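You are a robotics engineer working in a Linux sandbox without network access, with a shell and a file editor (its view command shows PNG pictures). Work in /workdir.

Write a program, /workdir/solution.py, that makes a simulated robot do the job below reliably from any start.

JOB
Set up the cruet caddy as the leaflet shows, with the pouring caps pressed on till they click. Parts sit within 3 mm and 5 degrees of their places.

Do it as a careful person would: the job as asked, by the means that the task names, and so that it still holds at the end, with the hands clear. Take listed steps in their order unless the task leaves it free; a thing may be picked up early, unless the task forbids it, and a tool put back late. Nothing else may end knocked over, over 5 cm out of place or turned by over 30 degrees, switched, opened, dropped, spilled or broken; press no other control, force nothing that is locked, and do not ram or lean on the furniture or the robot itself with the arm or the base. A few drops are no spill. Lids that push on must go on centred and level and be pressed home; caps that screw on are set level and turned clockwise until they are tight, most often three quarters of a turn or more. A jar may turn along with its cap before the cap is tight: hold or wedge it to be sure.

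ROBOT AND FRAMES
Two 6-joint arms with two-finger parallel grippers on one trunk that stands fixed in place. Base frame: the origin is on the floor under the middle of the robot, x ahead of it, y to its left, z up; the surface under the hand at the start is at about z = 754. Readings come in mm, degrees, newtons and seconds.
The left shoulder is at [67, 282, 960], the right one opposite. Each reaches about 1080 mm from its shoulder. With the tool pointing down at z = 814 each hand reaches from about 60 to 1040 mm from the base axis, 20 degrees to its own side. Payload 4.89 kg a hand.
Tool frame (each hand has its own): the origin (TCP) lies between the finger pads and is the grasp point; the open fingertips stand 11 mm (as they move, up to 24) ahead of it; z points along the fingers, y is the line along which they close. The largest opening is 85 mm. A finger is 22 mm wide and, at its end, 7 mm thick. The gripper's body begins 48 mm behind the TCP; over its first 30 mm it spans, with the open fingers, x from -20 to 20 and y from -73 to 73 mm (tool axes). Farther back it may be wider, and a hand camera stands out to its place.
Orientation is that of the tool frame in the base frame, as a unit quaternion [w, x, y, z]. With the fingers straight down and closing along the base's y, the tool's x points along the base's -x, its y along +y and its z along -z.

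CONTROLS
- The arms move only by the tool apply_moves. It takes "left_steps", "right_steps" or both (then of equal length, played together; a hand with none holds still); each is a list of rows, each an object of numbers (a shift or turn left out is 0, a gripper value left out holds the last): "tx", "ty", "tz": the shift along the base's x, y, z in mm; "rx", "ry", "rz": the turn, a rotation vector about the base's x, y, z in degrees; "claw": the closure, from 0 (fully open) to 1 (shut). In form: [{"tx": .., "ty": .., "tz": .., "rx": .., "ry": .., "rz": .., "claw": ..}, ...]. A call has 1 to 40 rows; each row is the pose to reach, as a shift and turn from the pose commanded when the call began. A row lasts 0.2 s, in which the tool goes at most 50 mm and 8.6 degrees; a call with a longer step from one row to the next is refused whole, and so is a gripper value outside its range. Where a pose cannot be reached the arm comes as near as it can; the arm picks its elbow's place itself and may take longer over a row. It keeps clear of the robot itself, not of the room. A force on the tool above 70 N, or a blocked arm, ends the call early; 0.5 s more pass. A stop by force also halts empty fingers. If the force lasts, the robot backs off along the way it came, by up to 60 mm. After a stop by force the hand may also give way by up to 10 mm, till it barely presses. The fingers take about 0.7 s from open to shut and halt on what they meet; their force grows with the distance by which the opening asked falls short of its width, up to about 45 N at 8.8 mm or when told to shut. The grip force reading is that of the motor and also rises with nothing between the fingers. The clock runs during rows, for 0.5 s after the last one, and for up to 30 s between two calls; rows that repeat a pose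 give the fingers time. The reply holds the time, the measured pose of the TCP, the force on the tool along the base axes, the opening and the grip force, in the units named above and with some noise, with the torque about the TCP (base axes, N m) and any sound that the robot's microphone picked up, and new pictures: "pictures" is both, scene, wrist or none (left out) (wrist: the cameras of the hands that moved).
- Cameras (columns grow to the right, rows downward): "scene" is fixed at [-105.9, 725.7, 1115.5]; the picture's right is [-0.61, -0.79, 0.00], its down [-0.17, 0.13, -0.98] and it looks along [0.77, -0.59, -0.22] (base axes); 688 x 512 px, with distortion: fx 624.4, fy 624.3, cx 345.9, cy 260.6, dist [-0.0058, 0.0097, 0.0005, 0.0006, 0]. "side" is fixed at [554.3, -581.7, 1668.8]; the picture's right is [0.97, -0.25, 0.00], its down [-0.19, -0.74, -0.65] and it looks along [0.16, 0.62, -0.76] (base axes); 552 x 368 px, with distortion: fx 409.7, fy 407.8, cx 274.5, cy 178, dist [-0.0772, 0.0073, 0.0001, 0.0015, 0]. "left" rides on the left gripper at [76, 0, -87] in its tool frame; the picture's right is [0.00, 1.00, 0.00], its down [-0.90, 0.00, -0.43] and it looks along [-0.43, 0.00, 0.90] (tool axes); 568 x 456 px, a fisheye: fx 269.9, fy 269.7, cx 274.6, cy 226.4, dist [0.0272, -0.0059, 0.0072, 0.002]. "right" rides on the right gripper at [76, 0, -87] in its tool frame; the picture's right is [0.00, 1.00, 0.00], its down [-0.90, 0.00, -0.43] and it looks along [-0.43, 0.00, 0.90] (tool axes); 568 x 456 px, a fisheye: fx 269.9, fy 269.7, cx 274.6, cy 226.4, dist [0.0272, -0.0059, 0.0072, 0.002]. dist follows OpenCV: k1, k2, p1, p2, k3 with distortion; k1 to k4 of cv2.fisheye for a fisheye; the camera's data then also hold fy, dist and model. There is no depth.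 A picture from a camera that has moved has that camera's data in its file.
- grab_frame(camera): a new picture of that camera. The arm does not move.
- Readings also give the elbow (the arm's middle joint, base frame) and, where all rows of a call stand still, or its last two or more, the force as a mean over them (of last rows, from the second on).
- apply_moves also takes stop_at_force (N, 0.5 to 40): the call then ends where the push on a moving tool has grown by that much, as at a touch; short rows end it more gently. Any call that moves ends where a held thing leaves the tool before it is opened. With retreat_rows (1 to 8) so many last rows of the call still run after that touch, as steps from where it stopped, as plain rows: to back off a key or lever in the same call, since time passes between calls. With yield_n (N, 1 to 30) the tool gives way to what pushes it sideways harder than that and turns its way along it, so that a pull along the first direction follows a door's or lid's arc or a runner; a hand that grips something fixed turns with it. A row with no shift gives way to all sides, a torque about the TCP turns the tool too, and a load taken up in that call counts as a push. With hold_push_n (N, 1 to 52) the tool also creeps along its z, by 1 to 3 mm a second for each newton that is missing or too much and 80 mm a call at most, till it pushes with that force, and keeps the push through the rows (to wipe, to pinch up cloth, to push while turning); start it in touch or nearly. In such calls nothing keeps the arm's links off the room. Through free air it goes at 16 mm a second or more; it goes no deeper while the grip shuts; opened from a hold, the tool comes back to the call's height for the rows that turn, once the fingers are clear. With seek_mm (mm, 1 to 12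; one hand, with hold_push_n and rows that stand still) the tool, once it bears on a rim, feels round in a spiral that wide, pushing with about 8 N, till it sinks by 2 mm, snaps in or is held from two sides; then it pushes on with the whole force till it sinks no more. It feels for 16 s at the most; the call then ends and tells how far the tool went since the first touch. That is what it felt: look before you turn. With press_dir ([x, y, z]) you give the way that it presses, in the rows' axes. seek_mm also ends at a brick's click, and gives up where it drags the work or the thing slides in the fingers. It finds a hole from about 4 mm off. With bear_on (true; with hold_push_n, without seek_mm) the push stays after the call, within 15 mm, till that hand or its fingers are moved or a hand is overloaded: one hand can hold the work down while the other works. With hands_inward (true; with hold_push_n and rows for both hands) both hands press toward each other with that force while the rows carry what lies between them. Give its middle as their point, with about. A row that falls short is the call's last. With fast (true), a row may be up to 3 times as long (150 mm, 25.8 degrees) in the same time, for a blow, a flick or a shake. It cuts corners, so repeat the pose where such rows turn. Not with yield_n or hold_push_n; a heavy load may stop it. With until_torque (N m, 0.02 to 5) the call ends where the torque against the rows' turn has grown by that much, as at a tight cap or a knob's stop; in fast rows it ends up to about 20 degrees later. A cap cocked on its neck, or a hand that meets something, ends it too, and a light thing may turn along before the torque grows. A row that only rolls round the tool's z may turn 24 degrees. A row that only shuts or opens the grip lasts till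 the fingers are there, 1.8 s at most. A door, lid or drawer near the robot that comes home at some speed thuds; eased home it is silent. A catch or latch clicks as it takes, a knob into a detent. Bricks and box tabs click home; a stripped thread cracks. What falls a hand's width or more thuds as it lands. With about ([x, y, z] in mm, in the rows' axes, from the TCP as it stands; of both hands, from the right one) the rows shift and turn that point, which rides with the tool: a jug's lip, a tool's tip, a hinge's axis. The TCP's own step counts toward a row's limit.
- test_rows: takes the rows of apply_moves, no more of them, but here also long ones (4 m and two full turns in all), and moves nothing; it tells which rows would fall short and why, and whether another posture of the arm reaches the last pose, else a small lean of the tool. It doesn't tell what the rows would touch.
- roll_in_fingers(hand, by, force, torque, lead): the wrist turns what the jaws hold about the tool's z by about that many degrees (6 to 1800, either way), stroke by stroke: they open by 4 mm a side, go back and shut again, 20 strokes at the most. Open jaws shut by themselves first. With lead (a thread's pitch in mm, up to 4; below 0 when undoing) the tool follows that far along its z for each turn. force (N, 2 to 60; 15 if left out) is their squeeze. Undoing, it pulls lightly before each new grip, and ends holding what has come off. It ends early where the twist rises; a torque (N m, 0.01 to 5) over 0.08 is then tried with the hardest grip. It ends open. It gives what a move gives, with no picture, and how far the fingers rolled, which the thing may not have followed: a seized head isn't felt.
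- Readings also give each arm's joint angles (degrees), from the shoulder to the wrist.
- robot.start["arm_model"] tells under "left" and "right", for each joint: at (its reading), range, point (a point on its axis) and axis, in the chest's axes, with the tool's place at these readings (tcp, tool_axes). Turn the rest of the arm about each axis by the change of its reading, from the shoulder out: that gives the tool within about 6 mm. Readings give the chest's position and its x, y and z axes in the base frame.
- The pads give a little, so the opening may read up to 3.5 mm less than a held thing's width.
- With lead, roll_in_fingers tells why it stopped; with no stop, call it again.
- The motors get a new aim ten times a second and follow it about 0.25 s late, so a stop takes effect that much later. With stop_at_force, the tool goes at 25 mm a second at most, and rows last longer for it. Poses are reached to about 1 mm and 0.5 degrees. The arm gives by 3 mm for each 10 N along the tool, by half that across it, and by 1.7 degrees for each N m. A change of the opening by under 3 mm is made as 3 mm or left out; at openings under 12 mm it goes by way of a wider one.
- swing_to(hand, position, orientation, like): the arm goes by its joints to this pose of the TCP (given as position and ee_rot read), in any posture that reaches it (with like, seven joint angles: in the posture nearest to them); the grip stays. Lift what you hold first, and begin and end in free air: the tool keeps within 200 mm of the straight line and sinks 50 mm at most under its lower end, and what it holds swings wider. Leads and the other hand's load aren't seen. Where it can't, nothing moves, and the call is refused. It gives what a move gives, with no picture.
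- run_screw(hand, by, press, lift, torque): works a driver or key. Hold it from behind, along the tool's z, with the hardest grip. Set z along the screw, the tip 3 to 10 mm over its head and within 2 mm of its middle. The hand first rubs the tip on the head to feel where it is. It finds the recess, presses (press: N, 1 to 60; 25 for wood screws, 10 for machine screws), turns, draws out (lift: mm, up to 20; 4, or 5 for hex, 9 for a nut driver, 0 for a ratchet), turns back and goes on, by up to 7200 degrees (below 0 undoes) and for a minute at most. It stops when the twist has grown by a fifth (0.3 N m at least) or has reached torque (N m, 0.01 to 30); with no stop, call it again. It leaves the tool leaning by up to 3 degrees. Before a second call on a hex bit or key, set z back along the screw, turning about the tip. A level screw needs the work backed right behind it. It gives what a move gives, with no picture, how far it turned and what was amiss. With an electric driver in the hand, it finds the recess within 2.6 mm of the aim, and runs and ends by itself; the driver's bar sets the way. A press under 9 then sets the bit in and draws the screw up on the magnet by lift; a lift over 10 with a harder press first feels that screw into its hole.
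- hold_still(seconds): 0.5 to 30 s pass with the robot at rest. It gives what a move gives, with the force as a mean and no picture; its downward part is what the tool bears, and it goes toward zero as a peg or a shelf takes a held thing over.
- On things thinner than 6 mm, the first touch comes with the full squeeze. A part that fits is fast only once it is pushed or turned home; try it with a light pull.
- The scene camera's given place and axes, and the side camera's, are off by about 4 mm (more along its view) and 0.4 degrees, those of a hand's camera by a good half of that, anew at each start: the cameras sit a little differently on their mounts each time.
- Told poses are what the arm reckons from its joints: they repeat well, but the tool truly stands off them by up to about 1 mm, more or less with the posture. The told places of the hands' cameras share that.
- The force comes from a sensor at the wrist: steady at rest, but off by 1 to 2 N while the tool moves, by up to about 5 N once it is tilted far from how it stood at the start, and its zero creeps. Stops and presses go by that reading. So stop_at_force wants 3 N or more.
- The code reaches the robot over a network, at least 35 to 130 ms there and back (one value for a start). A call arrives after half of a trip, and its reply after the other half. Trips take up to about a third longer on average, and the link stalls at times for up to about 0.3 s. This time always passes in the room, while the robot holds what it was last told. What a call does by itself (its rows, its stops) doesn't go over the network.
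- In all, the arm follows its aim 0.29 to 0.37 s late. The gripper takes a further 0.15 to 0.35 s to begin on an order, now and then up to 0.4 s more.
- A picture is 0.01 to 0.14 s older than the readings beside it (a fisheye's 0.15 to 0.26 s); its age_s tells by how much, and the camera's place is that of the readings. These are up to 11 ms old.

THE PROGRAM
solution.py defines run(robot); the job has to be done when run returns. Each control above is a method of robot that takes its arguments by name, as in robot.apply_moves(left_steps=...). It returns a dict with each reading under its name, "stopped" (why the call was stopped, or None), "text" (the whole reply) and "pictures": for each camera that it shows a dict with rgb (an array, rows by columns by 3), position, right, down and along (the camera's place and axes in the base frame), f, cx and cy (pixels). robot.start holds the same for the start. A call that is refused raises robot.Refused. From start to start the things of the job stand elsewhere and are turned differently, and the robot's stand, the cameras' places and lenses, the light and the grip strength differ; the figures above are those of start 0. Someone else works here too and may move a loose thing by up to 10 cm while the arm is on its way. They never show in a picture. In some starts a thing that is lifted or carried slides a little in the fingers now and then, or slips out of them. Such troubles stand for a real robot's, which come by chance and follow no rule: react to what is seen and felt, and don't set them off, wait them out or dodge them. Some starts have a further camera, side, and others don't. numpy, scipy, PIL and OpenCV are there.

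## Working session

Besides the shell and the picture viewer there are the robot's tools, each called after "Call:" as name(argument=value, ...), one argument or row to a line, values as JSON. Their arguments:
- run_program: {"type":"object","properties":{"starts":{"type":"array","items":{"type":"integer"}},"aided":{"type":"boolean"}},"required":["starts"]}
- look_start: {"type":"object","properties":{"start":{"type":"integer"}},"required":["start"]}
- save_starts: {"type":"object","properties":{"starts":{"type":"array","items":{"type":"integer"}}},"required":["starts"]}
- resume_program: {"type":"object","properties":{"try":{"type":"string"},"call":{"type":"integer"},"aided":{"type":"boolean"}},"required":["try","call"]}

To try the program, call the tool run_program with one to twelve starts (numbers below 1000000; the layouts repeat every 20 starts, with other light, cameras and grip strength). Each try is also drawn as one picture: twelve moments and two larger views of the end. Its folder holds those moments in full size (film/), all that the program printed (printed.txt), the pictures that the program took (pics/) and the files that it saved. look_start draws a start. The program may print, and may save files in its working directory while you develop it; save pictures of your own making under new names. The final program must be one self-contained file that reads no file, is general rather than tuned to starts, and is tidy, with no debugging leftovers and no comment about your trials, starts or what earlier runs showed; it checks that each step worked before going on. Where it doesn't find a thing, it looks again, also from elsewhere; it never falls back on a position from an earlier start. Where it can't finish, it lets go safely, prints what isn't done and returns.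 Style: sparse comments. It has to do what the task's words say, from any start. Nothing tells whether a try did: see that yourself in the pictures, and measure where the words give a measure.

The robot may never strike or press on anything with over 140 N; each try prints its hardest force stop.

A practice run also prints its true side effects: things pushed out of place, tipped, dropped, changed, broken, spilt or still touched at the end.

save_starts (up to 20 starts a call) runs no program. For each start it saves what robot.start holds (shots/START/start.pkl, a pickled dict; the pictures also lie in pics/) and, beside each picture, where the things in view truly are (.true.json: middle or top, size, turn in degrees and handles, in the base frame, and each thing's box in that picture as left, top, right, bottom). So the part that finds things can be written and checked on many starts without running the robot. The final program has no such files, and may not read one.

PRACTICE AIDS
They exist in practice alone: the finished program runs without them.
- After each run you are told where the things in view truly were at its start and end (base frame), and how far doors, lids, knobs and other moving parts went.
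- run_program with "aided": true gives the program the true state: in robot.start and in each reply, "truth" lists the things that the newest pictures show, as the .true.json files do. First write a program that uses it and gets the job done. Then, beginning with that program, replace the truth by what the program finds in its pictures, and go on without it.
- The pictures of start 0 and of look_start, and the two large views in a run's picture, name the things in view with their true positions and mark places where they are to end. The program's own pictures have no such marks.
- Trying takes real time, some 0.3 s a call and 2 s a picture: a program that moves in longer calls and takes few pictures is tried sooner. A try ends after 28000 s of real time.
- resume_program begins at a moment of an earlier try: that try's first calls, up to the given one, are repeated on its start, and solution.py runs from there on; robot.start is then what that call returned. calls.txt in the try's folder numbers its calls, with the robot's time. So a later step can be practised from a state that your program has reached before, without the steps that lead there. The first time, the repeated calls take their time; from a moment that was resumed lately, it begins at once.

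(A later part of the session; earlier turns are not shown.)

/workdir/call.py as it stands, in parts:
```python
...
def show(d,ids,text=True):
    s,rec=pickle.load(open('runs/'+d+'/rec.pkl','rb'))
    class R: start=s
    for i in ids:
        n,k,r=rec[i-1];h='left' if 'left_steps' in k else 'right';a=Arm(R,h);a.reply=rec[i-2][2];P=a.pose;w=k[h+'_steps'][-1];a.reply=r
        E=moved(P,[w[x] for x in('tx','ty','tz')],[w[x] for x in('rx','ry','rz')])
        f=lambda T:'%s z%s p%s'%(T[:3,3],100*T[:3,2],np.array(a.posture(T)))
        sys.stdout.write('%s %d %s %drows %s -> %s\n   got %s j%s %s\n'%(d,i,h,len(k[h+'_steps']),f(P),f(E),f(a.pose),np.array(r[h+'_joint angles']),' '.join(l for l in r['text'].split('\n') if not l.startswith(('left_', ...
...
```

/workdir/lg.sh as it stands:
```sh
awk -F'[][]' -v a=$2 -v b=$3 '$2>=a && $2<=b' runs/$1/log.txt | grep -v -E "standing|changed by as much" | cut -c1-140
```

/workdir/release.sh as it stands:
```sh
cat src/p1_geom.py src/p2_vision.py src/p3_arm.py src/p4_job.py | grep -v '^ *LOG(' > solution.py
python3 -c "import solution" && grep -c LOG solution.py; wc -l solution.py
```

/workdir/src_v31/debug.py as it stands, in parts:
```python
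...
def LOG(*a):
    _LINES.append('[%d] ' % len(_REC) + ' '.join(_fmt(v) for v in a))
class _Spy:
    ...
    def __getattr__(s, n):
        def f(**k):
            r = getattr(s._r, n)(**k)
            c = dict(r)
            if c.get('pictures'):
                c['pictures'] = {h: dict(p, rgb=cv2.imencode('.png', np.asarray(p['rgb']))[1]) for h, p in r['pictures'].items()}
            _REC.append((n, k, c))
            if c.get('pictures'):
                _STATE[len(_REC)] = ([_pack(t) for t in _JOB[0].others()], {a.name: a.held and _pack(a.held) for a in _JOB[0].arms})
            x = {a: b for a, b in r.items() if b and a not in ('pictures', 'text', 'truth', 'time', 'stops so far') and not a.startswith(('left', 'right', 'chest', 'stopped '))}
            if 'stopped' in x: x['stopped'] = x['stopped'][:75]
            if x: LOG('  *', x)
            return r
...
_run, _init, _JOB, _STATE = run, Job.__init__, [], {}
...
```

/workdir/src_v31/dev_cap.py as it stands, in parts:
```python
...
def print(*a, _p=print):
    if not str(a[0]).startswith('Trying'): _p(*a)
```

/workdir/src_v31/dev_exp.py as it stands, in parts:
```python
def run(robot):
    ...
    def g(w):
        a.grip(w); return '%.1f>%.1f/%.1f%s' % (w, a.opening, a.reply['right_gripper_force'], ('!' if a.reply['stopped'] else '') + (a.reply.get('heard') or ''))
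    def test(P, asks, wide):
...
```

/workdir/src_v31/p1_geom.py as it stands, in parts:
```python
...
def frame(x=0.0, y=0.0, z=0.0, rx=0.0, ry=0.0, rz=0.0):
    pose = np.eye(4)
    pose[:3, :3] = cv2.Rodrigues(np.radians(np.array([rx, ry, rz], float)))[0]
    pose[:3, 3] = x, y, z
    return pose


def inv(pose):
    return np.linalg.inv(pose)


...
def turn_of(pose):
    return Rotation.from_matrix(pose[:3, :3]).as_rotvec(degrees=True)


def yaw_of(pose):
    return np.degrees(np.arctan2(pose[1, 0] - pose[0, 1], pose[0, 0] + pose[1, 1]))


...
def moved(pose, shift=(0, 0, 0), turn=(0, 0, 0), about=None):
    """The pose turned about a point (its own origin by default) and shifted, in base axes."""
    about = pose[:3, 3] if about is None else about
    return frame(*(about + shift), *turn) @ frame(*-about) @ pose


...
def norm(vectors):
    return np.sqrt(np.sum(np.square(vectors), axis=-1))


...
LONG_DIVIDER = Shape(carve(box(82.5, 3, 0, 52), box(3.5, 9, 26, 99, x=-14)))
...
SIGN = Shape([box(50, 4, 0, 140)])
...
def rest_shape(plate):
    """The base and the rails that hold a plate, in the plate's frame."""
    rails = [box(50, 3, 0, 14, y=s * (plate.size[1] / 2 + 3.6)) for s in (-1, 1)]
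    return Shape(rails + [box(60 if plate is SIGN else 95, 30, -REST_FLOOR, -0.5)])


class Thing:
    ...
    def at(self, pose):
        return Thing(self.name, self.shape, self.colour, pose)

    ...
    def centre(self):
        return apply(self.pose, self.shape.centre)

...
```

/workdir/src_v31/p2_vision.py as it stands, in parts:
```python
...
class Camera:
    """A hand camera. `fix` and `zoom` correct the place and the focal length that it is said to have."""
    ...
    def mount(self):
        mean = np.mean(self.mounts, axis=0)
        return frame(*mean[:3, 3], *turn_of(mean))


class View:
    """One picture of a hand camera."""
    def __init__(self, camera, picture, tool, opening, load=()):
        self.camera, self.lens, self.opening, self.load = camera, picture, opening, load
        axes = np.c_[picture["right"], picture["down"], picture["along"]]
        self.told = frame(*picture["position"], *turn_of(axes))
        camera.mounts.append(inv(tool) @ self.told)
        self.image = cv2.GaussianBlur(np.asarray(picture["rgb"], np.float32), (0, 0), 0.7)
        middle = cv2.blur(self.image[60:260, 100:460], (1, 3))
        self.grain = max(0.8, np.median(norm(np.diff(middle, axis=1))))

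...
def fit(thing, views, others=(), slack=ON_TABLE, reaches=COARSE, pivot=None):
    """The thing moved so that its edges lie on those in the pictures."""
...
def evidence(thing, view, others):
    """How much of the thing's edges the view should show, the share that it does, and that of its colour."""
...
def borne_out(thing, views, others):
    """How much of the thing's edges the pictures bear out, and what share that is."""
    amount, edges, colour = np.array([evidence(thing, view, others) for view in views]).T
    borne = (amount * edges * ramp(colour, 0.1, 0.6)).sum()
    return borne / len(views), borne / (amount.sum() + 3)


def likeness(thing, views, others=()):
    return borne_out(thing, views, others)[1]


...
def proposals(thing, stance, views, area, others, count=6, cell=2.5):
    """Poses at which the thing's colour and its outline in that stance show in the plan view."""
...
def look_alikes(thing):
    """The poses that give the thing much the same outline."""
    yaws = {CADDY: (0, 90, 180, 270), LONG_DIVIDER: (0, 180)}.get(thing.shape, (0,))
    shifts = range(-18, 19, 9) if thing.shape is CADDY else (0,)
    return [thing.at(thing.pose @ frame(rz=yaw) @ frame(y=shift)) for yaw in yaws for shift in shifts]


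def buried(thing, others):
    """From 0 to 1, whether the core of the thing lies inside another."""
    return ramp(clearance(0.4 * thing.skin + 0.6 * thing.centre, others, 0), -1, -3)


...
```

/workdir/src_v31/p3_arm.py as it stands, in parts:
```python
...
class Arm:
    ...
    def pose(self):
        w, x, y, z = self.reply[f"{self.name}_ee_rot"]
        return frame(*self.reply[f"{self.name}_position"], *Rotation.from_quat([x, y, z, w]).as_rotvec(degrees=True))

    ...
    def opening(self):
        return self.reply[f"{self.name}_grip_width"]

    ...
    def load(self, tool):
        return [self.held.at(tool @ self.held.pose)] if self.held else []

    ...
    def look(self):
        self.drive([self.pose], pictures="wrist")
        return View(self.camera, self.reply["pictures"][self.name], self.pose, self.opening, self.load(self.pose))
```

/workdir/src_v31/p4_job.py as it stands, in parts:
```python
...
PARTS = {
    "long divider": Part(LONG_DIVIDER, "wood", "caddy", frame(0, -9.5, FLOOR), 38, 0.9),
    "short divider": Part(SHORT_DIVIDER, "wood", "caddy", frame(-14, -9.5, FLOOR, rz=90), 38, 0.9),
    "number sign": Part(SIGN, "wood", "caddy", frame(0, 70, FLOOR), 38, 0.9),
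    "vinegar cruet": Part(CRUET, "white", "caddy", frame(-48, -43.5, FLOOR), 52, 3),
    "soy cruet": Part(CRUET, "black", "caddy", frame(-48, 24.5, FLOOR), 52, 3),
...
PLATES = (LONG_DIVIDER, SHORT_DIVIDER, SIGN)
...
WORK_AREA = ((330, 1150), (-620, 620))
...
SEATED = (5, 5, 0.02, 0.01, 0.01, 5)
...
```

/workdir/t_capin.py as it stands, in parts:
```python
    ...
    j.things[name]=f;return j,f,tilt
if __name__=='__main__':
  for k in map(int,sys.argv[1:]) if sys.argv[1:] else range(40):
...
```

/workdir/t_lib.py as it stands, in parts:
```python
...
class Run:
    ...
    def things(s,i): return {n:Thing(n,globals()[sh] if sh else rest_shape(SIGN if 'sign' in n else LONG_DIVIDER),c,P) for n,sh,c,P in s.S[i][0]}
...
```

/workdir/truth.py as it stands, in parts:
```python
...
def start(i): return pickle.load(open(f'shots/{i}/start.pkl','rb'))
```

View /workdir/v/a.png

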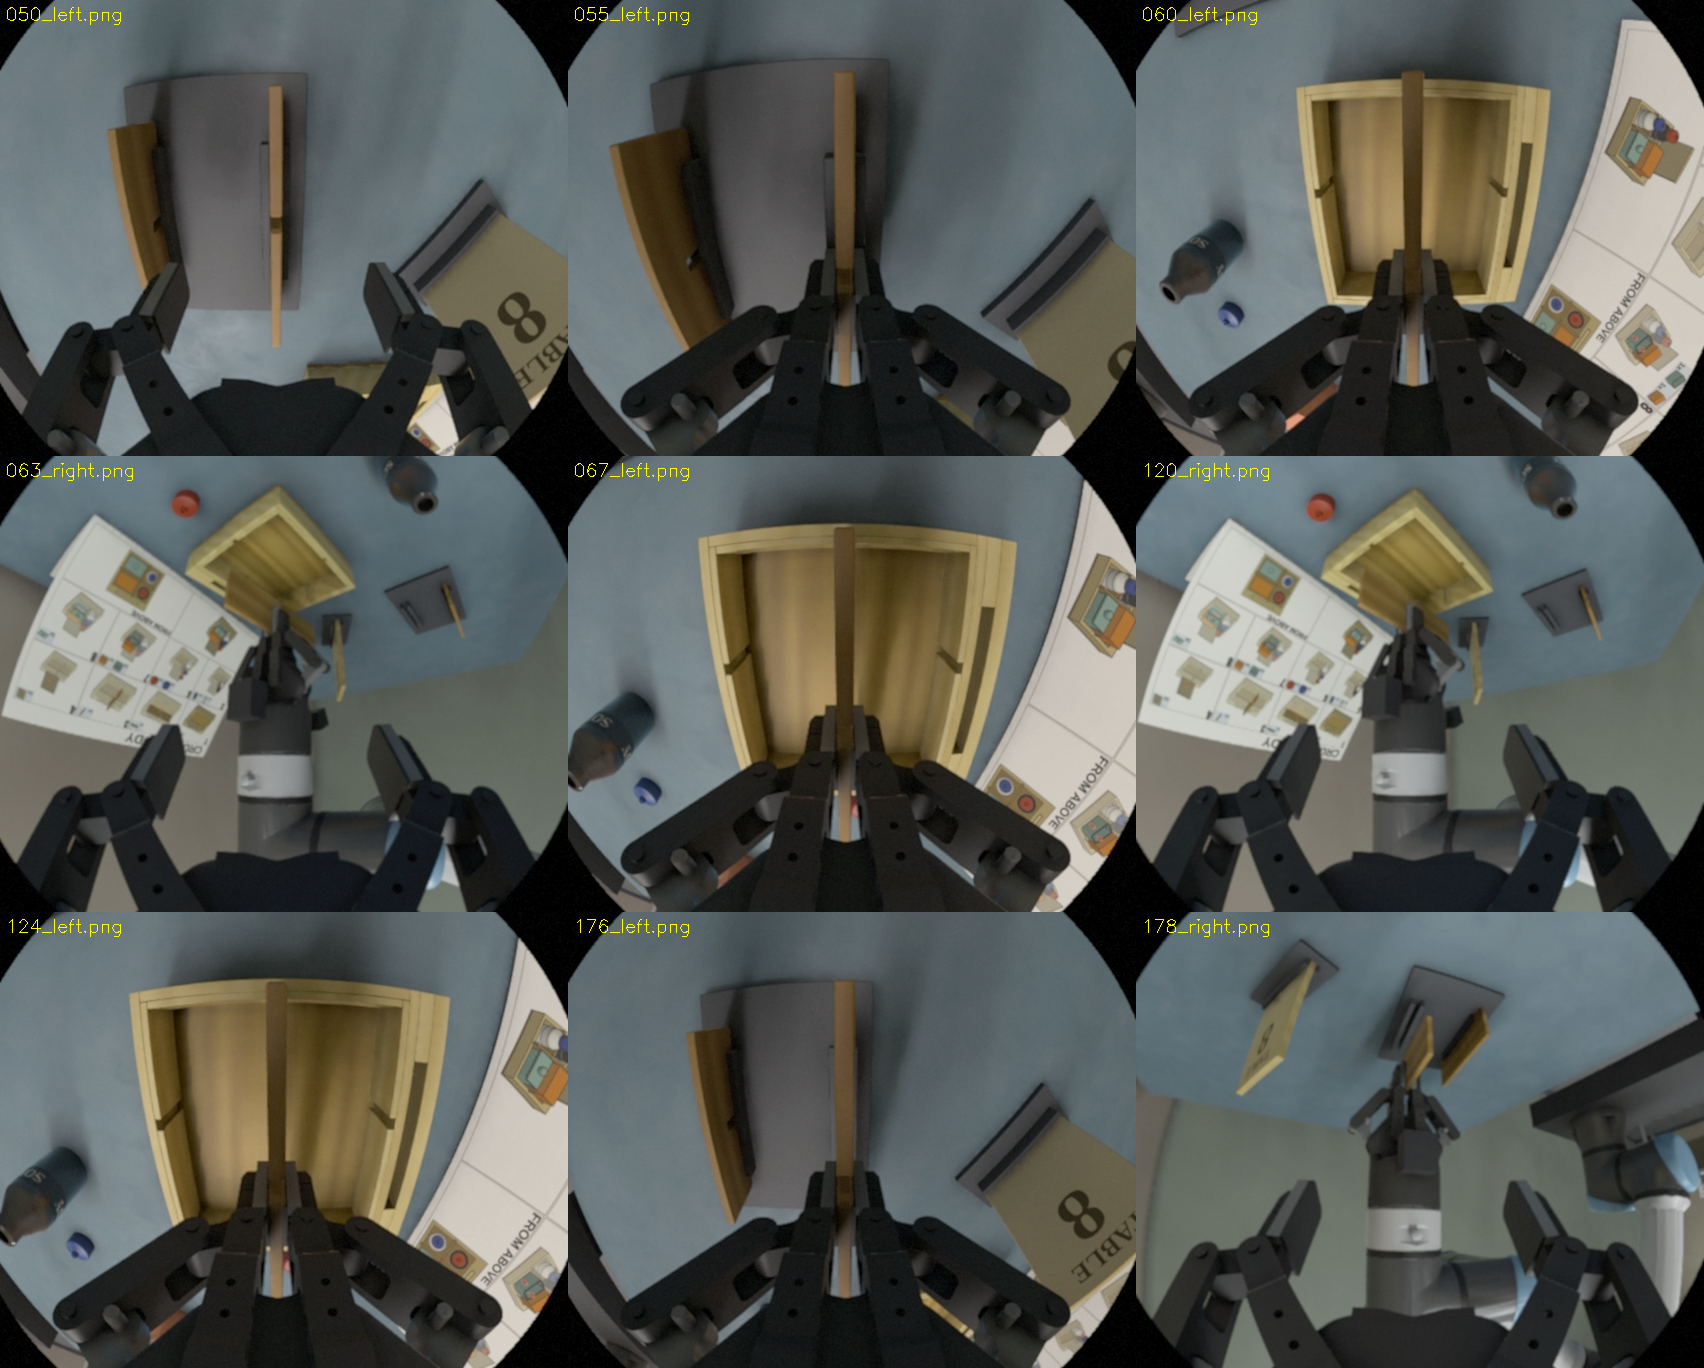

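View /workdir/v/b.png

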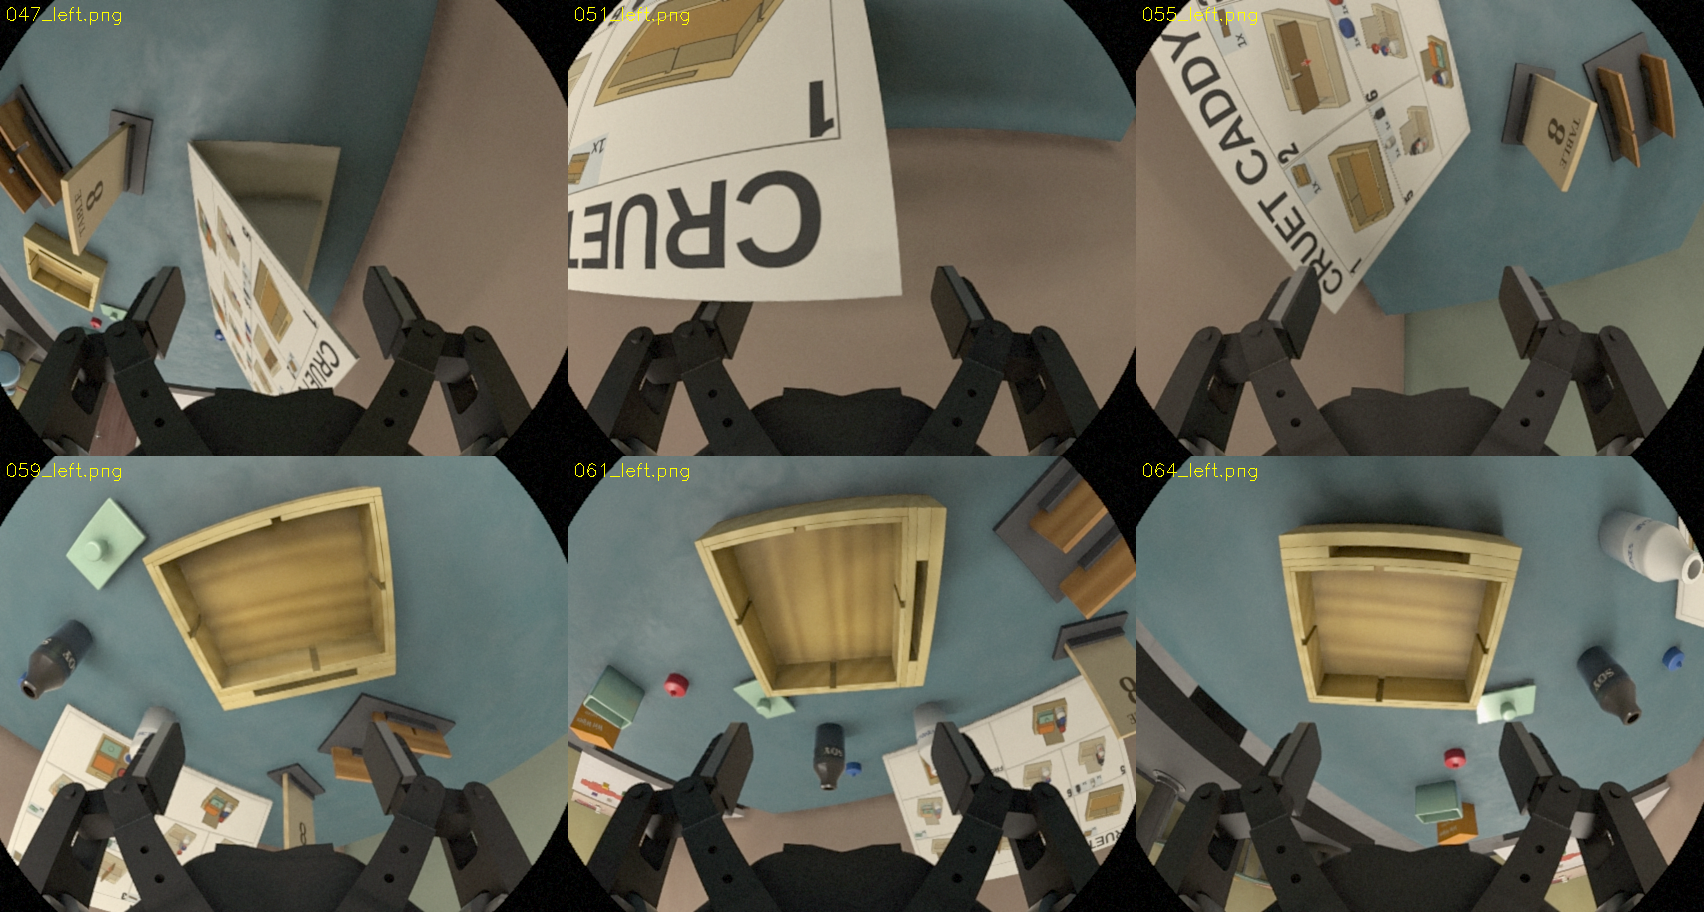

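```bash
cd /workdir && cat > replay.py <<'E'
"""Feeds the pictures of a release run to the logging build, with a robot that moves perfectly."""
import sys,glob,json,pickle,os
src=os.environ.get('SRC','src')
exec(''.join(open(f'{src}/{p}.py').read() for p in ('p1_geom','p2_vision','p3_arm','p4_job','debug')))
cv2.setNumThreads(1)
np.set_printoptions(precision=2,suppress=True,linewidth=170)
class Done(BaseException): pass
class Fake:
    class Refused(Exception): pass
    def __init__(s,d,like,upto):
        s.start,rec=pickle.load(open(f'runs/{like}/rec.pkl','rb'));s.r=dict(s.start);s.upto=upto
        s.pics=[p for p in sorted(glob.glob(f'runs/{d}/pics/*.png')) if '/000_' not in p];s.mount={}
        for h in ('left','right'):
            c=Camera()
            for n,k,r in rec:
                p=(r.get('pictures') or {}).get(h)
                if p: s.r=r;c.mounts.append(inv(s.tool(h))@s.cam(p))
            s.mount[h]=c.mount
        s.r=dict(s.start)
    def cam(s,p): return frame(*p['position'],*turn_of(np.c_[p['right'],p['down'],p['along']]))
    def tool(s,h):
        w,x,y,z=s.r[h+'_ee_rot'];return frame(*s.r[h+'_position'],*Rotation.from_quat([x,y,z,w]).as_rotvec(degrees=True))
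    def put(s,h,T):
        x,y,z,w=Rotation.from_matrix(T[:3,:3]).as_quat();s.r[h+'_ee_rot']=[w,x,y,z];s.r[h+'_position']=list(T[:3,3])
    def apply_moves(s,**k):
        h='left' if 'left_steps' in k else 'right';row=k[h+'_steps'][-1];s.r=dict(s.r,stopped=None)
        s.put(h,moved(s.tool(h),[row[a] for a in ('tx','ty','tz')],[row[a] for a in ('rx','ry','rz')]))
        if 'claw' in row:
            a=[a for a in _JOB[0].arms if a.name==h][0];w=85*(1-row['claw']);g=a.grasp.width if a.grasp else 0
            s.r[h+'_grip_width']=max(w,g);s.r[h+'_gripper_force']=20.*(w<g)
        if k.get('pictures'):
            f=s.pics.pop(0);n=int(f.split('/')[-1][:3])
            if n>s.upto or h not in f: raise Done(f)
            p=json.load(open(f[:-3]+'json'));p['rgb']=cv2.imread(f)[...,::-1];T=s.cam(p)@inv(s.mount[h])
            LOG('pic',n,h,inv(s.tool(h))@T);s.put(h,T);s.r['pictures']={h:p}
        return s.r
def replay(d,like,upto):
    global VIEWS
    VIEWS=[];look=Arm.look
    def spy(a): v=look(a);VIEWS.append(v);return v
    Arm.look=spy
    try: _run(Fake(d,like,upto))
    except Done as e: print('end',e)
    Arm.look=look
    return _JOB[0],VIEWS
if __name__=='__main__':
    replay(sys.argv[1],sys.argv[2],int(sys.argv[3]));print('\n'.join(_LINES))
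E
(python3 replay.py 031_start197 032_start197 67 > a.txt 2>&1 &  python3 replay.py 031_start191 032_start191 44 > b.txt 2>&1; wait); cut -c1-220 a.txt; echo; grep -v "pic " b.txt | cut -c1-220; sh lg.sh 032_start197 0 56; grep standing runs/032_start191/log.txt | head -12
```

```text
end runs/031_start197/pics/120_right.png
[0] pic 6 right <-0.30 -0.20 0.51 | -0.33 -0.04 0.16>
[0] pic 9 right <-0.10 -0.23 -0.49 | 0.38 -0.00 -0.21>
[0] pic 11 right <0.44 0.16 -0.05 | 0.10 0.20 -0.08>
[0] pic 14 right <-0.02 -0.15 -0.02 | -0.21 -0.07 0.15>
[0] pic 18 left <-0.15 0.43 -0.22 | -0.02 0.44 -0.21>
[0] pic 20 left <-0.08 -0.16 0.72 | 0.11 -0.25 0.22>
[0] pic 23 left <0.38 0.06 -0.12 | -0.01 -0.14 -0.04>
[0] pic 25 left <-0.26 -0.48 0.02 | 0.08 0.17 -0.09>
[0] caddy 0.92 <740.80 183.51 755.44 | -0.00 0.01 -83.71>
[0] pic 28 left <0.42 -0.47 0.05 | -0.29 0.00 -0.39>
[0] pic 30 left <-0.80 -0.15 -0.03 | 0.20 -0.12 0.38>
[0] pic 33 left <0.98 -0.34 0.20 | 0.22 -0.03 0.06>
[0] calib left <-1.68 0.41 -2.25 | -0.18 0.03 0.26> 1.00 <742.75 183.37 756.07 | 0.01 -0.01 -83.71> 0.93
[0] pic 37 right <0.17 0.58 0.18 | -0.07 -0.26 0.08>
[0] pic 40 right <-0.77 0.41 0.14 | 0.17 0.32 -0.03>
[0] pic 43 right <0.03 -0.12 0.25 | 0.07 -0.21 -0.09>
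[0] calib right <-0.60 0.87 3.52 | 0.01 0.01 -0.12> 1.00 <742.15 183.60 756.06 | 0.02 0.00 -83.68> 0.91
[0] standing long divider 0.92 <580.50 437.71 763.85 | -0.00 0.00 -79.22>
[0] standing number sign 0.90 <746.29 432.37 764.26 | -0.00 -0.00 64.03>
[0] standing short divider 0.91 <497.99 422.14 764.01 | -0.00 -0.00 100.83>
[0] standing vinegar cruet 0.88 <715.97 -138.59 756.35 | -0.00 -0.00 -0.00>
[0] standing soy cruet 0.78 <537.54 112.73 756.08 | -0.00 -0.00 -0.00>
[0] standing wipes carton 0.95 <609.68 -153.91 756.07 | -0.00 -0.00 54.21>
[0] standing chilli pot 0.80 <672.43 -367.87 756.42 | 0.00 0.00 26.79>
[0] standing pot lid 0.94 <730.15 -268.29 756.26 | 0.00 0.00 156.74>
[0] standing blue cap 0.92 <514.59 -1.45 756.04 | -0.00 0.00 0.00>
[0] standing red cap 0.92 <772.51 37.65 756.06 | 0.00 0.00 0.00>
[0] == long divider 38 ((11.50 left 6 0.00 0.02))
[0] pic 47 left <0.41 -0.18 0.33 | -0.20 0.17 -0.07>
[0] track long divider <-0.76 -0.27 -0.31 | -0.00 -0.00 -0.05> 0.97
[0] pic 50 left <0.35 -0.30 -0.46 | -0.20 0.18 -0.12>
[0] track long divider <0.30 -0.08 -1.05 | -0.00 -0.00 0.02> 0.95
[0] pic 55 left <0.09 -0.28 0.25 | 0.24 -0.30 -0.08>
[0] grip 6 20.00
[0] held 0.90
[0] pic 60 left <-0.48 0.61 -0.29 | -0.10 0.02 0.02>
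[0] track caddy <0.27 0.56 0.11 | -0.00 -0.00 -0.02> 0.88
[0] aside 6
[0] pic 63 right <0.38 -0.10 0.53 | 0.08 0.30 -0.41>
[0] load <-2.77 -0.01 0.49 | -0.00 0.26 0.00> 0.74 0.74
[0] SLID <-2.91 -0.02 0.46 | 0.00 0.21 0.00>
[0] pic 67 left <0.71 -0.19 0.08 | -0.10 0.25 0.00>
[0] track caddy <-0.25 -0.25 0.28 | 0.00 -0.00 0.02> 0.91
[0] lowered -30.00 <-0.00 -0.00 -30.00 | -0.00 0.00 0.00>
[0] aside 6

Trying again: no hand can take the long divider where it is
end runs/031_start191/pics/047_left.png
[0] caddy 0.90 <534.47 109.77 742.29 | 0.00 0.00 -25.78>
[0] calib left <-0.99 -0.55 1.24 | -0.22 0.19 0.11> 1.00 <536.64 110.24 743.12 | 0.00 -0.02 -25.88> 0.93
[0] calib right <0.05 1.56 0.57 | -0.12 0.08 0.10> 1.00 <536.65 109.75 742.49 | 0.04 -0.04 -25.86> 0.91
[0] standing long divider 0.90 <1147.01 422.09 750.80 | 0.00 -0.00 -178.98>
[0] standing number sign 0.90 <742.08 386.98 751.29 | -0.00 -0.00 78.27>
[0] standing short divider 0.91 <518.77 359.90 750.81 | -0.00 -0.00 117.65>
[0] standing vinegar cruet 0.92 <774.91 123.79 743.22 | 0.00 -0.00 -0.00>
[0] standing soy cruet 0.79 <740.85 -31.09 742.88 | 0.00 -0.00 -0.00>
[0] standing wipes carton 0.88 <465.62 -366.41 742.63 | -0.00 -0.00 38.63>
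[0] standing chilli pot 0.83 <462.71 -246.93 742.48 | -0.00 -0.00 176.71>
[0] standing pot lid 0.95 <615.37 -51.25 743.07 | 0.00 -0.00 171.85>
[0] standing blue cap 0.93 <893.35 -75.91 742.76 | 0.00 0.00 0.00>
[0] standing red cap 0.94 <522.85 -143.92 742.78 | 0.00 0.00 0.00>
[0] == long divider 38 ()
[0] TROUBLE no hand can take the long divider where it is
[20] caddy 0.92 <740.91 183.32 755.60 | 0.00 0.00 -83.73>
[26] calib left <-1.87 0.36 -2.19 | -0.18 0.09 0.23> 1.00 <742.89 183.51 756.00 | 0.02 -0.03 -83.64> 0.93
[33] calib right <-0.63 0.74 3.57 | -0.03 0.03 -0.12> 1.00 <742.29 183.67 755.96 | 0.04 -0.02 -83.68> 0.91
[33] == long divider 38 ((11.51 left 6 0.00 0.04))
[36] track long divider <-0.48 0.41 -0.32 | -0.00 -0.00 0.01> 0.97
[38] track long divider <0.21 -0.23 -0.74 | -0.00 -0.00 0.02> 0.94
[42] grip 6.10 31.40
[42] held 0.87
[46] track caddy <0.05 0.46 0.29 | 0.00 -0.00 0.05> 0.88
[46] aside 6
[48] load <-0.67 0.01 1.46 | -0.00 0.55 -0.00> 0.76 0.76
[51] track caddy <0.13 -0.22 0.13 | 0.00 -0.00 0.01> 0.88
[53] lowered -1.21 <0.27 -0.13 -1.21 | -0.15 -0.02 0.27>
[33] standing long divider 0.90 <592.67 399.13 750.95 | -0.00 0.00 -62.33>
[33] standing number sign 0.90 <741.88 387.27 751.18 | 0.00 0.00 78.20>
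[33] standing short divider 0.92 <518.63 360.02 750.57 | -0.00 -0.00 117.71>
[33] standing vinegar cruet 0.91 <774.81 124.09 742.91 | 0.00 -0.00 0.00>
[33] standing soy cruet 0.79 <740.63 -31.06 742.68 | 0.00 -0.00 0.00>
[33] standing wipes carton 0.88 <465.41 -366.13 742.45 | -0.00 -0.00 38.60>
[33] standing chilli pot 0.83 <462.51 -246.72 742.31 | -0.00 -0.00 176.69>
[33] standing pot lid 0.95 <615.16 -51.11 742.77 | -0.00 -0.00 171.86>
[33] standing blue cap 0.92 <892.68 -75.46 742.47 | 0.00 0.00 0.00>
[33] standing red cap 0.94 <522.72 -143.66 742.53 | 0.00 0.00 -0.00>
```

```bash
cd /workdir && ls runs/*/rec.pkl | wc -l; ls runs/*/rec.pkl | sed 's/runs.//; s/.rec.pkl//' | tr '\n' ' '; echo; for f in runs/02[0-9]_*/log.txt runs/03*/log.txt; do grep -A2 "aside" $f | grep -E "load|SLID" | sed "s|^|${f:5:12} |"; done > aside.txt; grep -c load aside.txt; python3 - <<'E'
import re,numpy as np
L=[l for l in open('aside.txt') if ' load ' in l]
A=np.array([[float(x) for x in re.findall(r'-?\d+\.\d+',l)] for l in L])
q=np.hypot(A[:,2],3*A[:,4])<3.5
print(q.sum(),np.histogram(abs(A[q,0]),[0,.5,1,1.5,2,2.5,3,4,6,20])[0], np.histogram(abs(A[~q,0]),[0,.5,1,1.5,2,2.5,3,4,6,20])[0])
for l,a in zip(L,A):
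    if abs(a[0])>2: print(l.strip())
E
```

```text
107
005_start3 006_start3 007_start41 007_start43 007_start44 007_start48 007_start49 007_start53 007_start54 007_start56 007_start58 007_start59 010_start48 010_start56 010_start60 010_start65 011_start62 011_start66 011_start67 011_start70 011_start71 011_start72 011_start75 011_start77 012_start81 012_start84 012_start88 012_start89 012_start93 012_start99 013_start101 013_start104 013_start108 014_start101 014_start108 015_start108 017_start120 017_start121 017_start122 017_start123 017_start124 017_start125 017_start126 017_start127 017_start128 017_start129 017_start130 017_start135 018_start131 018_start132 018_start133 018_start134 018_start136 018_start138 019_start139 019_start140 019_start141 019_start143 019_start146 019_start149 019_start150 020_start139 020_start140 020_start149 020_start150 020_start151 020_start152 021_start150 025_start150 025_start151 025_start152 025_start153 026_start154 026_start155 026_start156 026_start157 026_start158 027_start159 027_start160 027_start161 027_start162 027_start163 027_start164 027_start165 027_start166 027_start167 027_start168 027_start169 027_start170 028_start171 028_start172 028_start173 028_start174 028_start175 028_start176 029_start177 029_start178 029_start179 029_start180 029_start181 029_start182 030_start183 030_start184 030_start185 030_start186 032_start191 032_start197 
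132
114 [64 29 13  8  0  0  0  0  0] [7 6 1 1 1 0 0 1 1]
020_start150 [114] load <-4.19 0.02 -28.49 | 0.00 0.37 -0.00> 0.42 0.83
028_start172 [125] load <-2.35 0.06 -29.89 | 0.00 -0.01 0.00> 0.53 0.81
028_start175 [234] load <6.80 -0.08 -2.81 | -0.00 4.06 0.00> 0.85 0.85
```

```bash
cd /workdir && cat > t_191.py <<'E'
from replay import *
J,V=replay('031_start191','032_start191',44)
views=V[:8];name='long divider';thing=J.things[name];others=[J.things[n] for n in ('caddy','leaflet','easel')]
ims=[]
for pose in proposals(thing,frame(z=J.table+8),views,WORK_AREA,others):
    near=sorted(views,key=lambda v:norm(v.eye-pose[:3,3]))[:6]
    for g in look_alikes(thing.at(pose)):
        g=fit(g,near,others);print(g.centre,round(yaw_of(g.pose)),np.round(borne_out(g,near,others),2),[round(evidence(g,v,others)[0]) for v in near])
E
python3 t_191.py
```

```text
Trying again: no hand can take the long divider where it is
end runs/031_start191/pics/047_left.png
[592.87 398.87 777.16] 118 [66.96  0.85] [116, 114, 43, 111, 53, 33]
[592.87 398.84 777.16] -62 [69.85  0.89] [116, 114, 43, 111, 49, 33]
[560.42 173.97 776.71] 153 [33.12  0.59] [38, 74, 74, 74, 48, 26]
[559.59 174.   776.73] -27 [34.38  0.61] [33, 74, 75, 76, 47, 32]
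[525.42 347.32 776.81] 118 [47.49  0.7 ] [113, 68, 0, 115, 29, 80]
[525.43 347.22 776.83] -62 [47.49  0.72] [114, 56, 0, 115, 29, 80]
[1146.56  422.04  776.8 ] 1 [4.84 0.9 ] [29, 0, 0, 0, 0, 0]
[1147.01  422.09  776.8 ] -179 [4.88 0.9 ] [29, 0, 0, 0, 0, 0]
[460.96 152.86 776.77] 67 [28.33  0.62] [99, 0, 92, 58, 21, 0]
[458.76 151.4  776.9 ] -116 [29.65  0.59] [112, 0, 105, 59, 20, 0]
[498.8   40.55 776.64] 154 [34.1   0.65] [69, 34, 71, 20, 63, 57]
[497.85  41.01 776.63] -26 [34.37  0.66] [69, 31, 71, 19, 65, 56]
```

```bash
cd /workdir && cat > t_cands.py <<'E'
import sys,glob,pickle
exec(''.join(open(f'src/{p}.py').read() for p in ('p1_geom','p2_vision','p3_arm','p4_job')))
cv2.setNumThreads(1)
def tool(r,h):
    w,x,y,z=r[h+'_ee_rot'];return frame(*r[h+'_position'],*Rotation.from_quat([x,y,z,w]).as_rotvec(degrees=True))
TN={'pot lid':'chilli pot lid','blue cap':'pouring cap','red cap':'pouring cap'}
out=[]
D=[d for d in sorted(glob.glob('runs/0*/state.pkl')) if d[5:8]>='017'][int(sys.argv[1])::2]
for d in D:
    d=d[:-10];S,c,table=pickle.load(open(d+'/state.pkl','rb'));start,rec=pickle.load(open(d+'/rec.pkl','rb'))
    ids=sorted(S)
    if len(ids)<15 or start['time']>1: continue
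    cams={}
    for h in c: cams[h]=Camera();cams[h].fix,cams[h].zoom,cams[h].mounts=c[h]
    views=[]
    for i in ids[:8]:
        r=rec[i-1][2];(h,p),=r['pictures'].items();views.append(View(cams[h],dict(p,rgb=cv2.imdecode(p['rgb'],1)),tool(r,h),85))
    T={n:Thing(n,globals()[sh] if sh else rest_shape(SIGN if 'sign' in n else LONG_DIVIDER),k,P) for n,sh,k,P in S[ids[14]][0]}
    others=[T[n] for n in ('caddy','leaflet','easel') if n in T]
    truth=[t for i in ids[:8] for t in rec[i-1][2].get('truth') or []]
    for name in sorted(PARTS,key=lambda n:-PARTS[n].shape.radius):
        if name not in T: print('missing',d,name);continue
        th=T[name];tc=[np.array(t['centre'][:2]) for t in truth if t['name']==TN.get(name,name)] or [th.centre[:2]];C=[]
        for pose in proposals(th,frame(z=table+8*(th.shape in PLATES)),views,WORK_AREA,others):
            near=sorted(views,key=lambda v:norm(v.eye-pose[:3,3]))[:6]
            for g in look_alikes(th.at(pose)):
                g=fit(g,near,others)
                ok=min(norm(g.centre[:2]-t) for t in tc)<8
                flip=th.shape is LONG_DIVIDER and abs(yaw_of(inv(g.pose)@th.pose))>90
                if not buried(g,others): C.append((*borne_out(g,near,others),ok and not flip,ok and flip,*g.centre[:2]))
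        out.append((d,name,np.array(C)));others.append(th)
pickle.dump(out,open(f'data/cands{sys.argv[1]}.pkl','wb'))
E
time (python3 t_cands.py 0 & python3 t_cands.py 1; wait)
```

```text
real	5m5.601s
user	9m43.615s
sys	0m7.000s
```

```bash
cd /workdir && cat > t_cands2.py <<'E'
import pickle,numpy as np,collections
O=sum((pickle.load(open(f'data/cands{i}.pkl','rb')) for i in (0,1)),[])
ramp=lambda v,a,b:np.clip((v-a)/(b-a),0,1)
R={'plain':lambda a,s:s,'log.1':lambda a,s:s+.1*np.log(a+10),'log.25':lambda a,s:s+.25*np.log(a+10),'soft1':lambda a,s:s*a/(a+1),'soft2':lambda a,s:s*a/(a+2),'soft4':lambda a,s:s*a/(a+4)}
names=list(dict.fromkeys(n for _,n,_ in O));print(len(O),names)
for k,f in R.items():
    M=collections.defaultdict(list)
    for d,n,C in O:
        r=f(C[:,0],C[:,1]);ok=C[:,2]>0;fl=C[:,3]>0
        M[n].append(r[ok].max(initial=-9)-r[~ok&~fl].max(initial=0))
        if fl.any(): M['flip'].append(r[ok].max(initial=-9)-r[fl].max())
    print(k.ljust(7),' | '.join('%s %.2f %.2f'%(n[:3],*sorted(v)[:2]) for n,v in M.items()))
for n in names: print(n,np.round(np.percentile([C[C[:,2]>0,0].max(initial=0) for d,m,C in O if m==n],[0,10,50,100])),np.round(np.percentile([C[C[:,2]>0,1].max(initial=0) for d,m,C in O if m==n],[0,10,50]),2))
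E
python3 t_cands2.py
```

```text
670 ['long divider', 'number sign', 'short divider', 'vinegar cruet', 'soy cruet', 'wipes carton', 'chilli pot', 'pot lid', 'blue cap', 'red cap']
plain   lon 0.00 0.07 | fli 0.02 0.02 | num 0.13 0.30 | sho 0.12 0.13 | vin 0.34 0.34 | soy 0.09 0.20 | wip 0.42 0.42 | chi 0.27 0.28 | pot 0.14 0.20 | blu 0.88 0.89 | red 0.90 0.90
log.1   lon 0.07 0.11 | fli 0.02 0.02 | num 0.31 0.35 | sho 0.16 0.17 | vin 0.33 0.39 | soy 0.16 0.28 | wip 0.47 0.48 | chi 0.30 0.32 | pot 0.19 0.26 | blu 1.23 1.28 | red 1.26 1.27
log.25  lon 0.06 0.13 | fli 0.02 0.02 | num 0.41 0.42 | sho 0.21 0.21 | vin 0.29 0.45 | soy 0.25 0.41 | wip 0.54 0.55 | chi 0.36 0.38 | pot 0.26 0.35 | blu 1.74 1.80 | red 1.79 1.80
soft1   lon 0.07 0.10 | fli 0.02 0.02 | num 0.29 0.31 | sho 0.12 0.14 | vin 0.34 0.35 | soy 0.11 0.22 | wip 0.42 0.42 | chi 0.27 0.28 | pot 0.15 0.20 | blu 0.85 0.87 | red 0.87 0.88
soft2   lon 0.07 0.10 | fli 0.02 0.02 | num 0.31 0.33 | sho 0.13 0.14 | vin 0.33 0.35 | soy 0.12 0.23 | wip 0.42 0.42 | chi 0.27 0.28 | pot 0.15 0.21 | blu 0.81 0.85 | red 0.84 0.84
soft4   lon 0.07 0.10 | fli 0.01 0.02 | num 0.31 0.33 | sho 0.14 0.15 | vin 0.31 0.35 | soy 0.13 0.25 | wip 0.42 0.42 | chi 0.27 0.28 | pot 0.16 0.22 | blu 0.74 0.79 | red 0.78 0.78
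long divider [62. 66. 76. 91.] [0.86 0.89 0.91]
number sign [41. 46. 58. 73.] [0.73 0.83 0.87]
short divider [41. 50. 69. 84.] [0.78 0.86 0.9 ]
vinegar cruet [ 35.  45.  80. 113.] [0.85 0.88 0.91]
soy cruet [40. 50. 77. 95.] [0.57 0.72 0.8 ]
wipes carton [ 31.  50.  80. 101.] [0.87 0.92 0.96]
chilli pot [ 66.  87. 120. 176.] [0.77 0.8  0.85]
pot lid [ 65.  67. 100. 131.] [0.73 0.89 0.93]
blue cap [20. 37. 52. 71.] [0.88 0.91 0.93]
red cap [22. 36. 48. 67.] [0.9  0.92 0.94]
```

```bash
cd /workdir && python3 - <<'E'
import pickle,numpy as np
O=sum((pickle.load(open(f'data/cands{i}.pkl','rb')) for i in (0,1)),[])
np.set_printoptions(precision=3,suppress=True,linewidth=170)
for f in (lambda a,s:s, lambda a,s:s+.25*np.log(a+10)):
    m=[];k=[]
    for d,n,C in O:
        if n=='long divider':
            r=f(C[:,0],C[:,1]);m.append(r[C[:,2]>0].max()-r[C[:,3]>0].max());k.append(r[C[:,2]>0].max()-r[C[:,2]+C[:,3]==0].max())
    print(np.sort(m)[:12],np.mean(m),np.std(m));print(np.sort(k)[:12],np.mean(k))
E
grep -h "standing long" runs/0[12]*/log.txt | grep -E "^\[3[0-9]\]" | awk '{print $NF}' | tr -d '>' | sort -n | tr '\n' ' '
```

```text
[0.015 0.02  0.021 0.021 0.023 0.024 0.025 0.025 0.025 0.026 0.027 0.028] 0.03853486614500925 0.010963083253183976
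[0.001 0.071 0.101 0.112 0.114 0.122 0.126 0.127 0.13  0.133 0.137 0.138] 0.1833737255631143
[0.018 0.024 0.025 0.029 0.029 0.03  0.031 0.031 0.031 0.032 0.032 0.033] 0.04715089788010056 0.013633300129363311
[0.063 0.129 0.129 0.139 0.146 0.147 0.148 0.155 0.158 0.166 0.168 0.169] 0.25285670833065427
-116.33 -116.25 -115.14 -115.12 -115.09 -115.08 -115.07 -115.02 -111.63 -111.58 -111.55 -111.00 -110.99 -110.96 -110.94 -110.89 -110.81 -105.37 -105.29 -99.70 -99.53 -99.53 -99.47 -97.38 -97.34 -97.32 -89.62 -89.58 -89.56 -89.52 -89.51 -86.78 -86.77 -86.76 -86.71 -84.08 -84.05 -84.00 -83.97 -83.96 -83.32 -83.32 -83.25 -80.84 -80.77 -80.73 -80.65 -79.16 -79.09 -70.92 -70.92 -70.82 -67.16 -67.12 -67.03 -66.88 -66.87 -66.86 -66.81 -62.30 -62.30 -62.26 -62.26 -61.13 -61.11 -61.05 -58.43 -58.42 -58.36 96.07 
```

```bash
cd /workdir && grep "standing long.* 96.07" runs/0[12]*/log.txt; cat > t_flip.py <<'E'
import sys,glob,pickle,re
exec(''.join(open(f'src/{p}.py').read() for p in ('p1_geom','p2_vision','p3_arm','p4_job')))
cv2.setNumThreads(1);np.set_printoptions(precision=3,suppress=True,linewidth=170)
def tool(r,h):
    w,x,y,z=r[h+'_ee_rot'];return frame(*r[h+'_position'],*Rotation.from_quat([x,y,z,w]).as_rotvec(degrees=True))
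M=[]
for d in [d[:-10] for d in sorted(glob.glob('runs/0*/state.pkl')) if d[5:8]>='017']:
    S,c,table=pickle.load(open(d+'/state.pkl','rb'));start,rec=pickle.load(open(d+'/rec.pkl','rb'));ids=sorted(S);log=open(d+'/log.txt').read()
    a=re.findall(r'\[(\d+)\] track long',log);b=re.findall(r'\[(\d+)\] sits long',log)
    if not b or start['time']>1: continue
    cams={}
    for h in c: cams[h]=Camera();cams[h].fix,cams[h].zoom,cams[h].mounts=c[h]
    def view(i):
        r=rec[i-1][2];(h,p),=r['pictures'].items();return View(cams[h],dict(p,rgb=cv2.imdecode(p['rgb'],1)),tool(r,h),r[h+'_grip_width'])
    def margin(last,n):
        k=ids.index(last);views=[view(i) for i in ids[k-n+1:k+1]]
        T={n:Thing(n,globals()[sh] if sh else rest_shape(SIGN if 'sign' in n else LONG_DIVIDER),k,P) for n,sh,k,P in S[ids[k+1]][0]} or {}
        if 'long divider' not in T: T={n:Thing(n,globals()[sh] if sh else rest_shape(SIGN if 'sign' in n else LONG_DIVIDER),k,P) for n,sh,k,P in S[ids[k]][0]}
        t=T.pop('long divider');o=list(T.values())
        r=[likeness(fit(g,views,o,SEATED),views,o) for g in look_alikes(t)];return r[0]-r[1]
    M.append((margin(int(a[0]),1),margin(int(a[1]),2) if int(a[1])-int(a[0])<4 else np.nan,margin(int(b[0]),3 if d[5:8]>='030' else 2)))
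M=np.array(M)
for m in M.T: print(np.sort(m)[:14],np.nanmean(m),np.nanstd(m))
print(M[-6:])
E
python3 t_flip.py
```

```text
runs/015_start108/log.txt:[33] standing long divider 0.88 <578.36 67.12 764.37 | 0.00 0.00 96.07>
[0.01  0.011 0.015 0.016 0.017 0.017 0.017 0.018 0.018 0.019 0.019 0.019 0.02  0.02 ] 0.02314411627100824 0.004488585218886477
[0.012 0.017 0.017 0.019 0.019 0.02  0.02  0.021 0.021 0.021 0.021 0.022 0.022 0.022] 0.02442098892843807 0.0037680284872254467
[0.004 0.019 0.026 0.03  0.033 0.034 0.036 0.036 0.045 0.047 0.05  0.057 0.06  0.06 ] 0.07867580661866315 0.025150915385679106
[[0.029 0.032 0.088]
 [0.021 0.024 0.076]
 [0.025 0.026 0.102]
 [0.027 0.028 0.097]
 [0.023 0.029 0.06 ]
 [0.028 0.024 0.075]]
```

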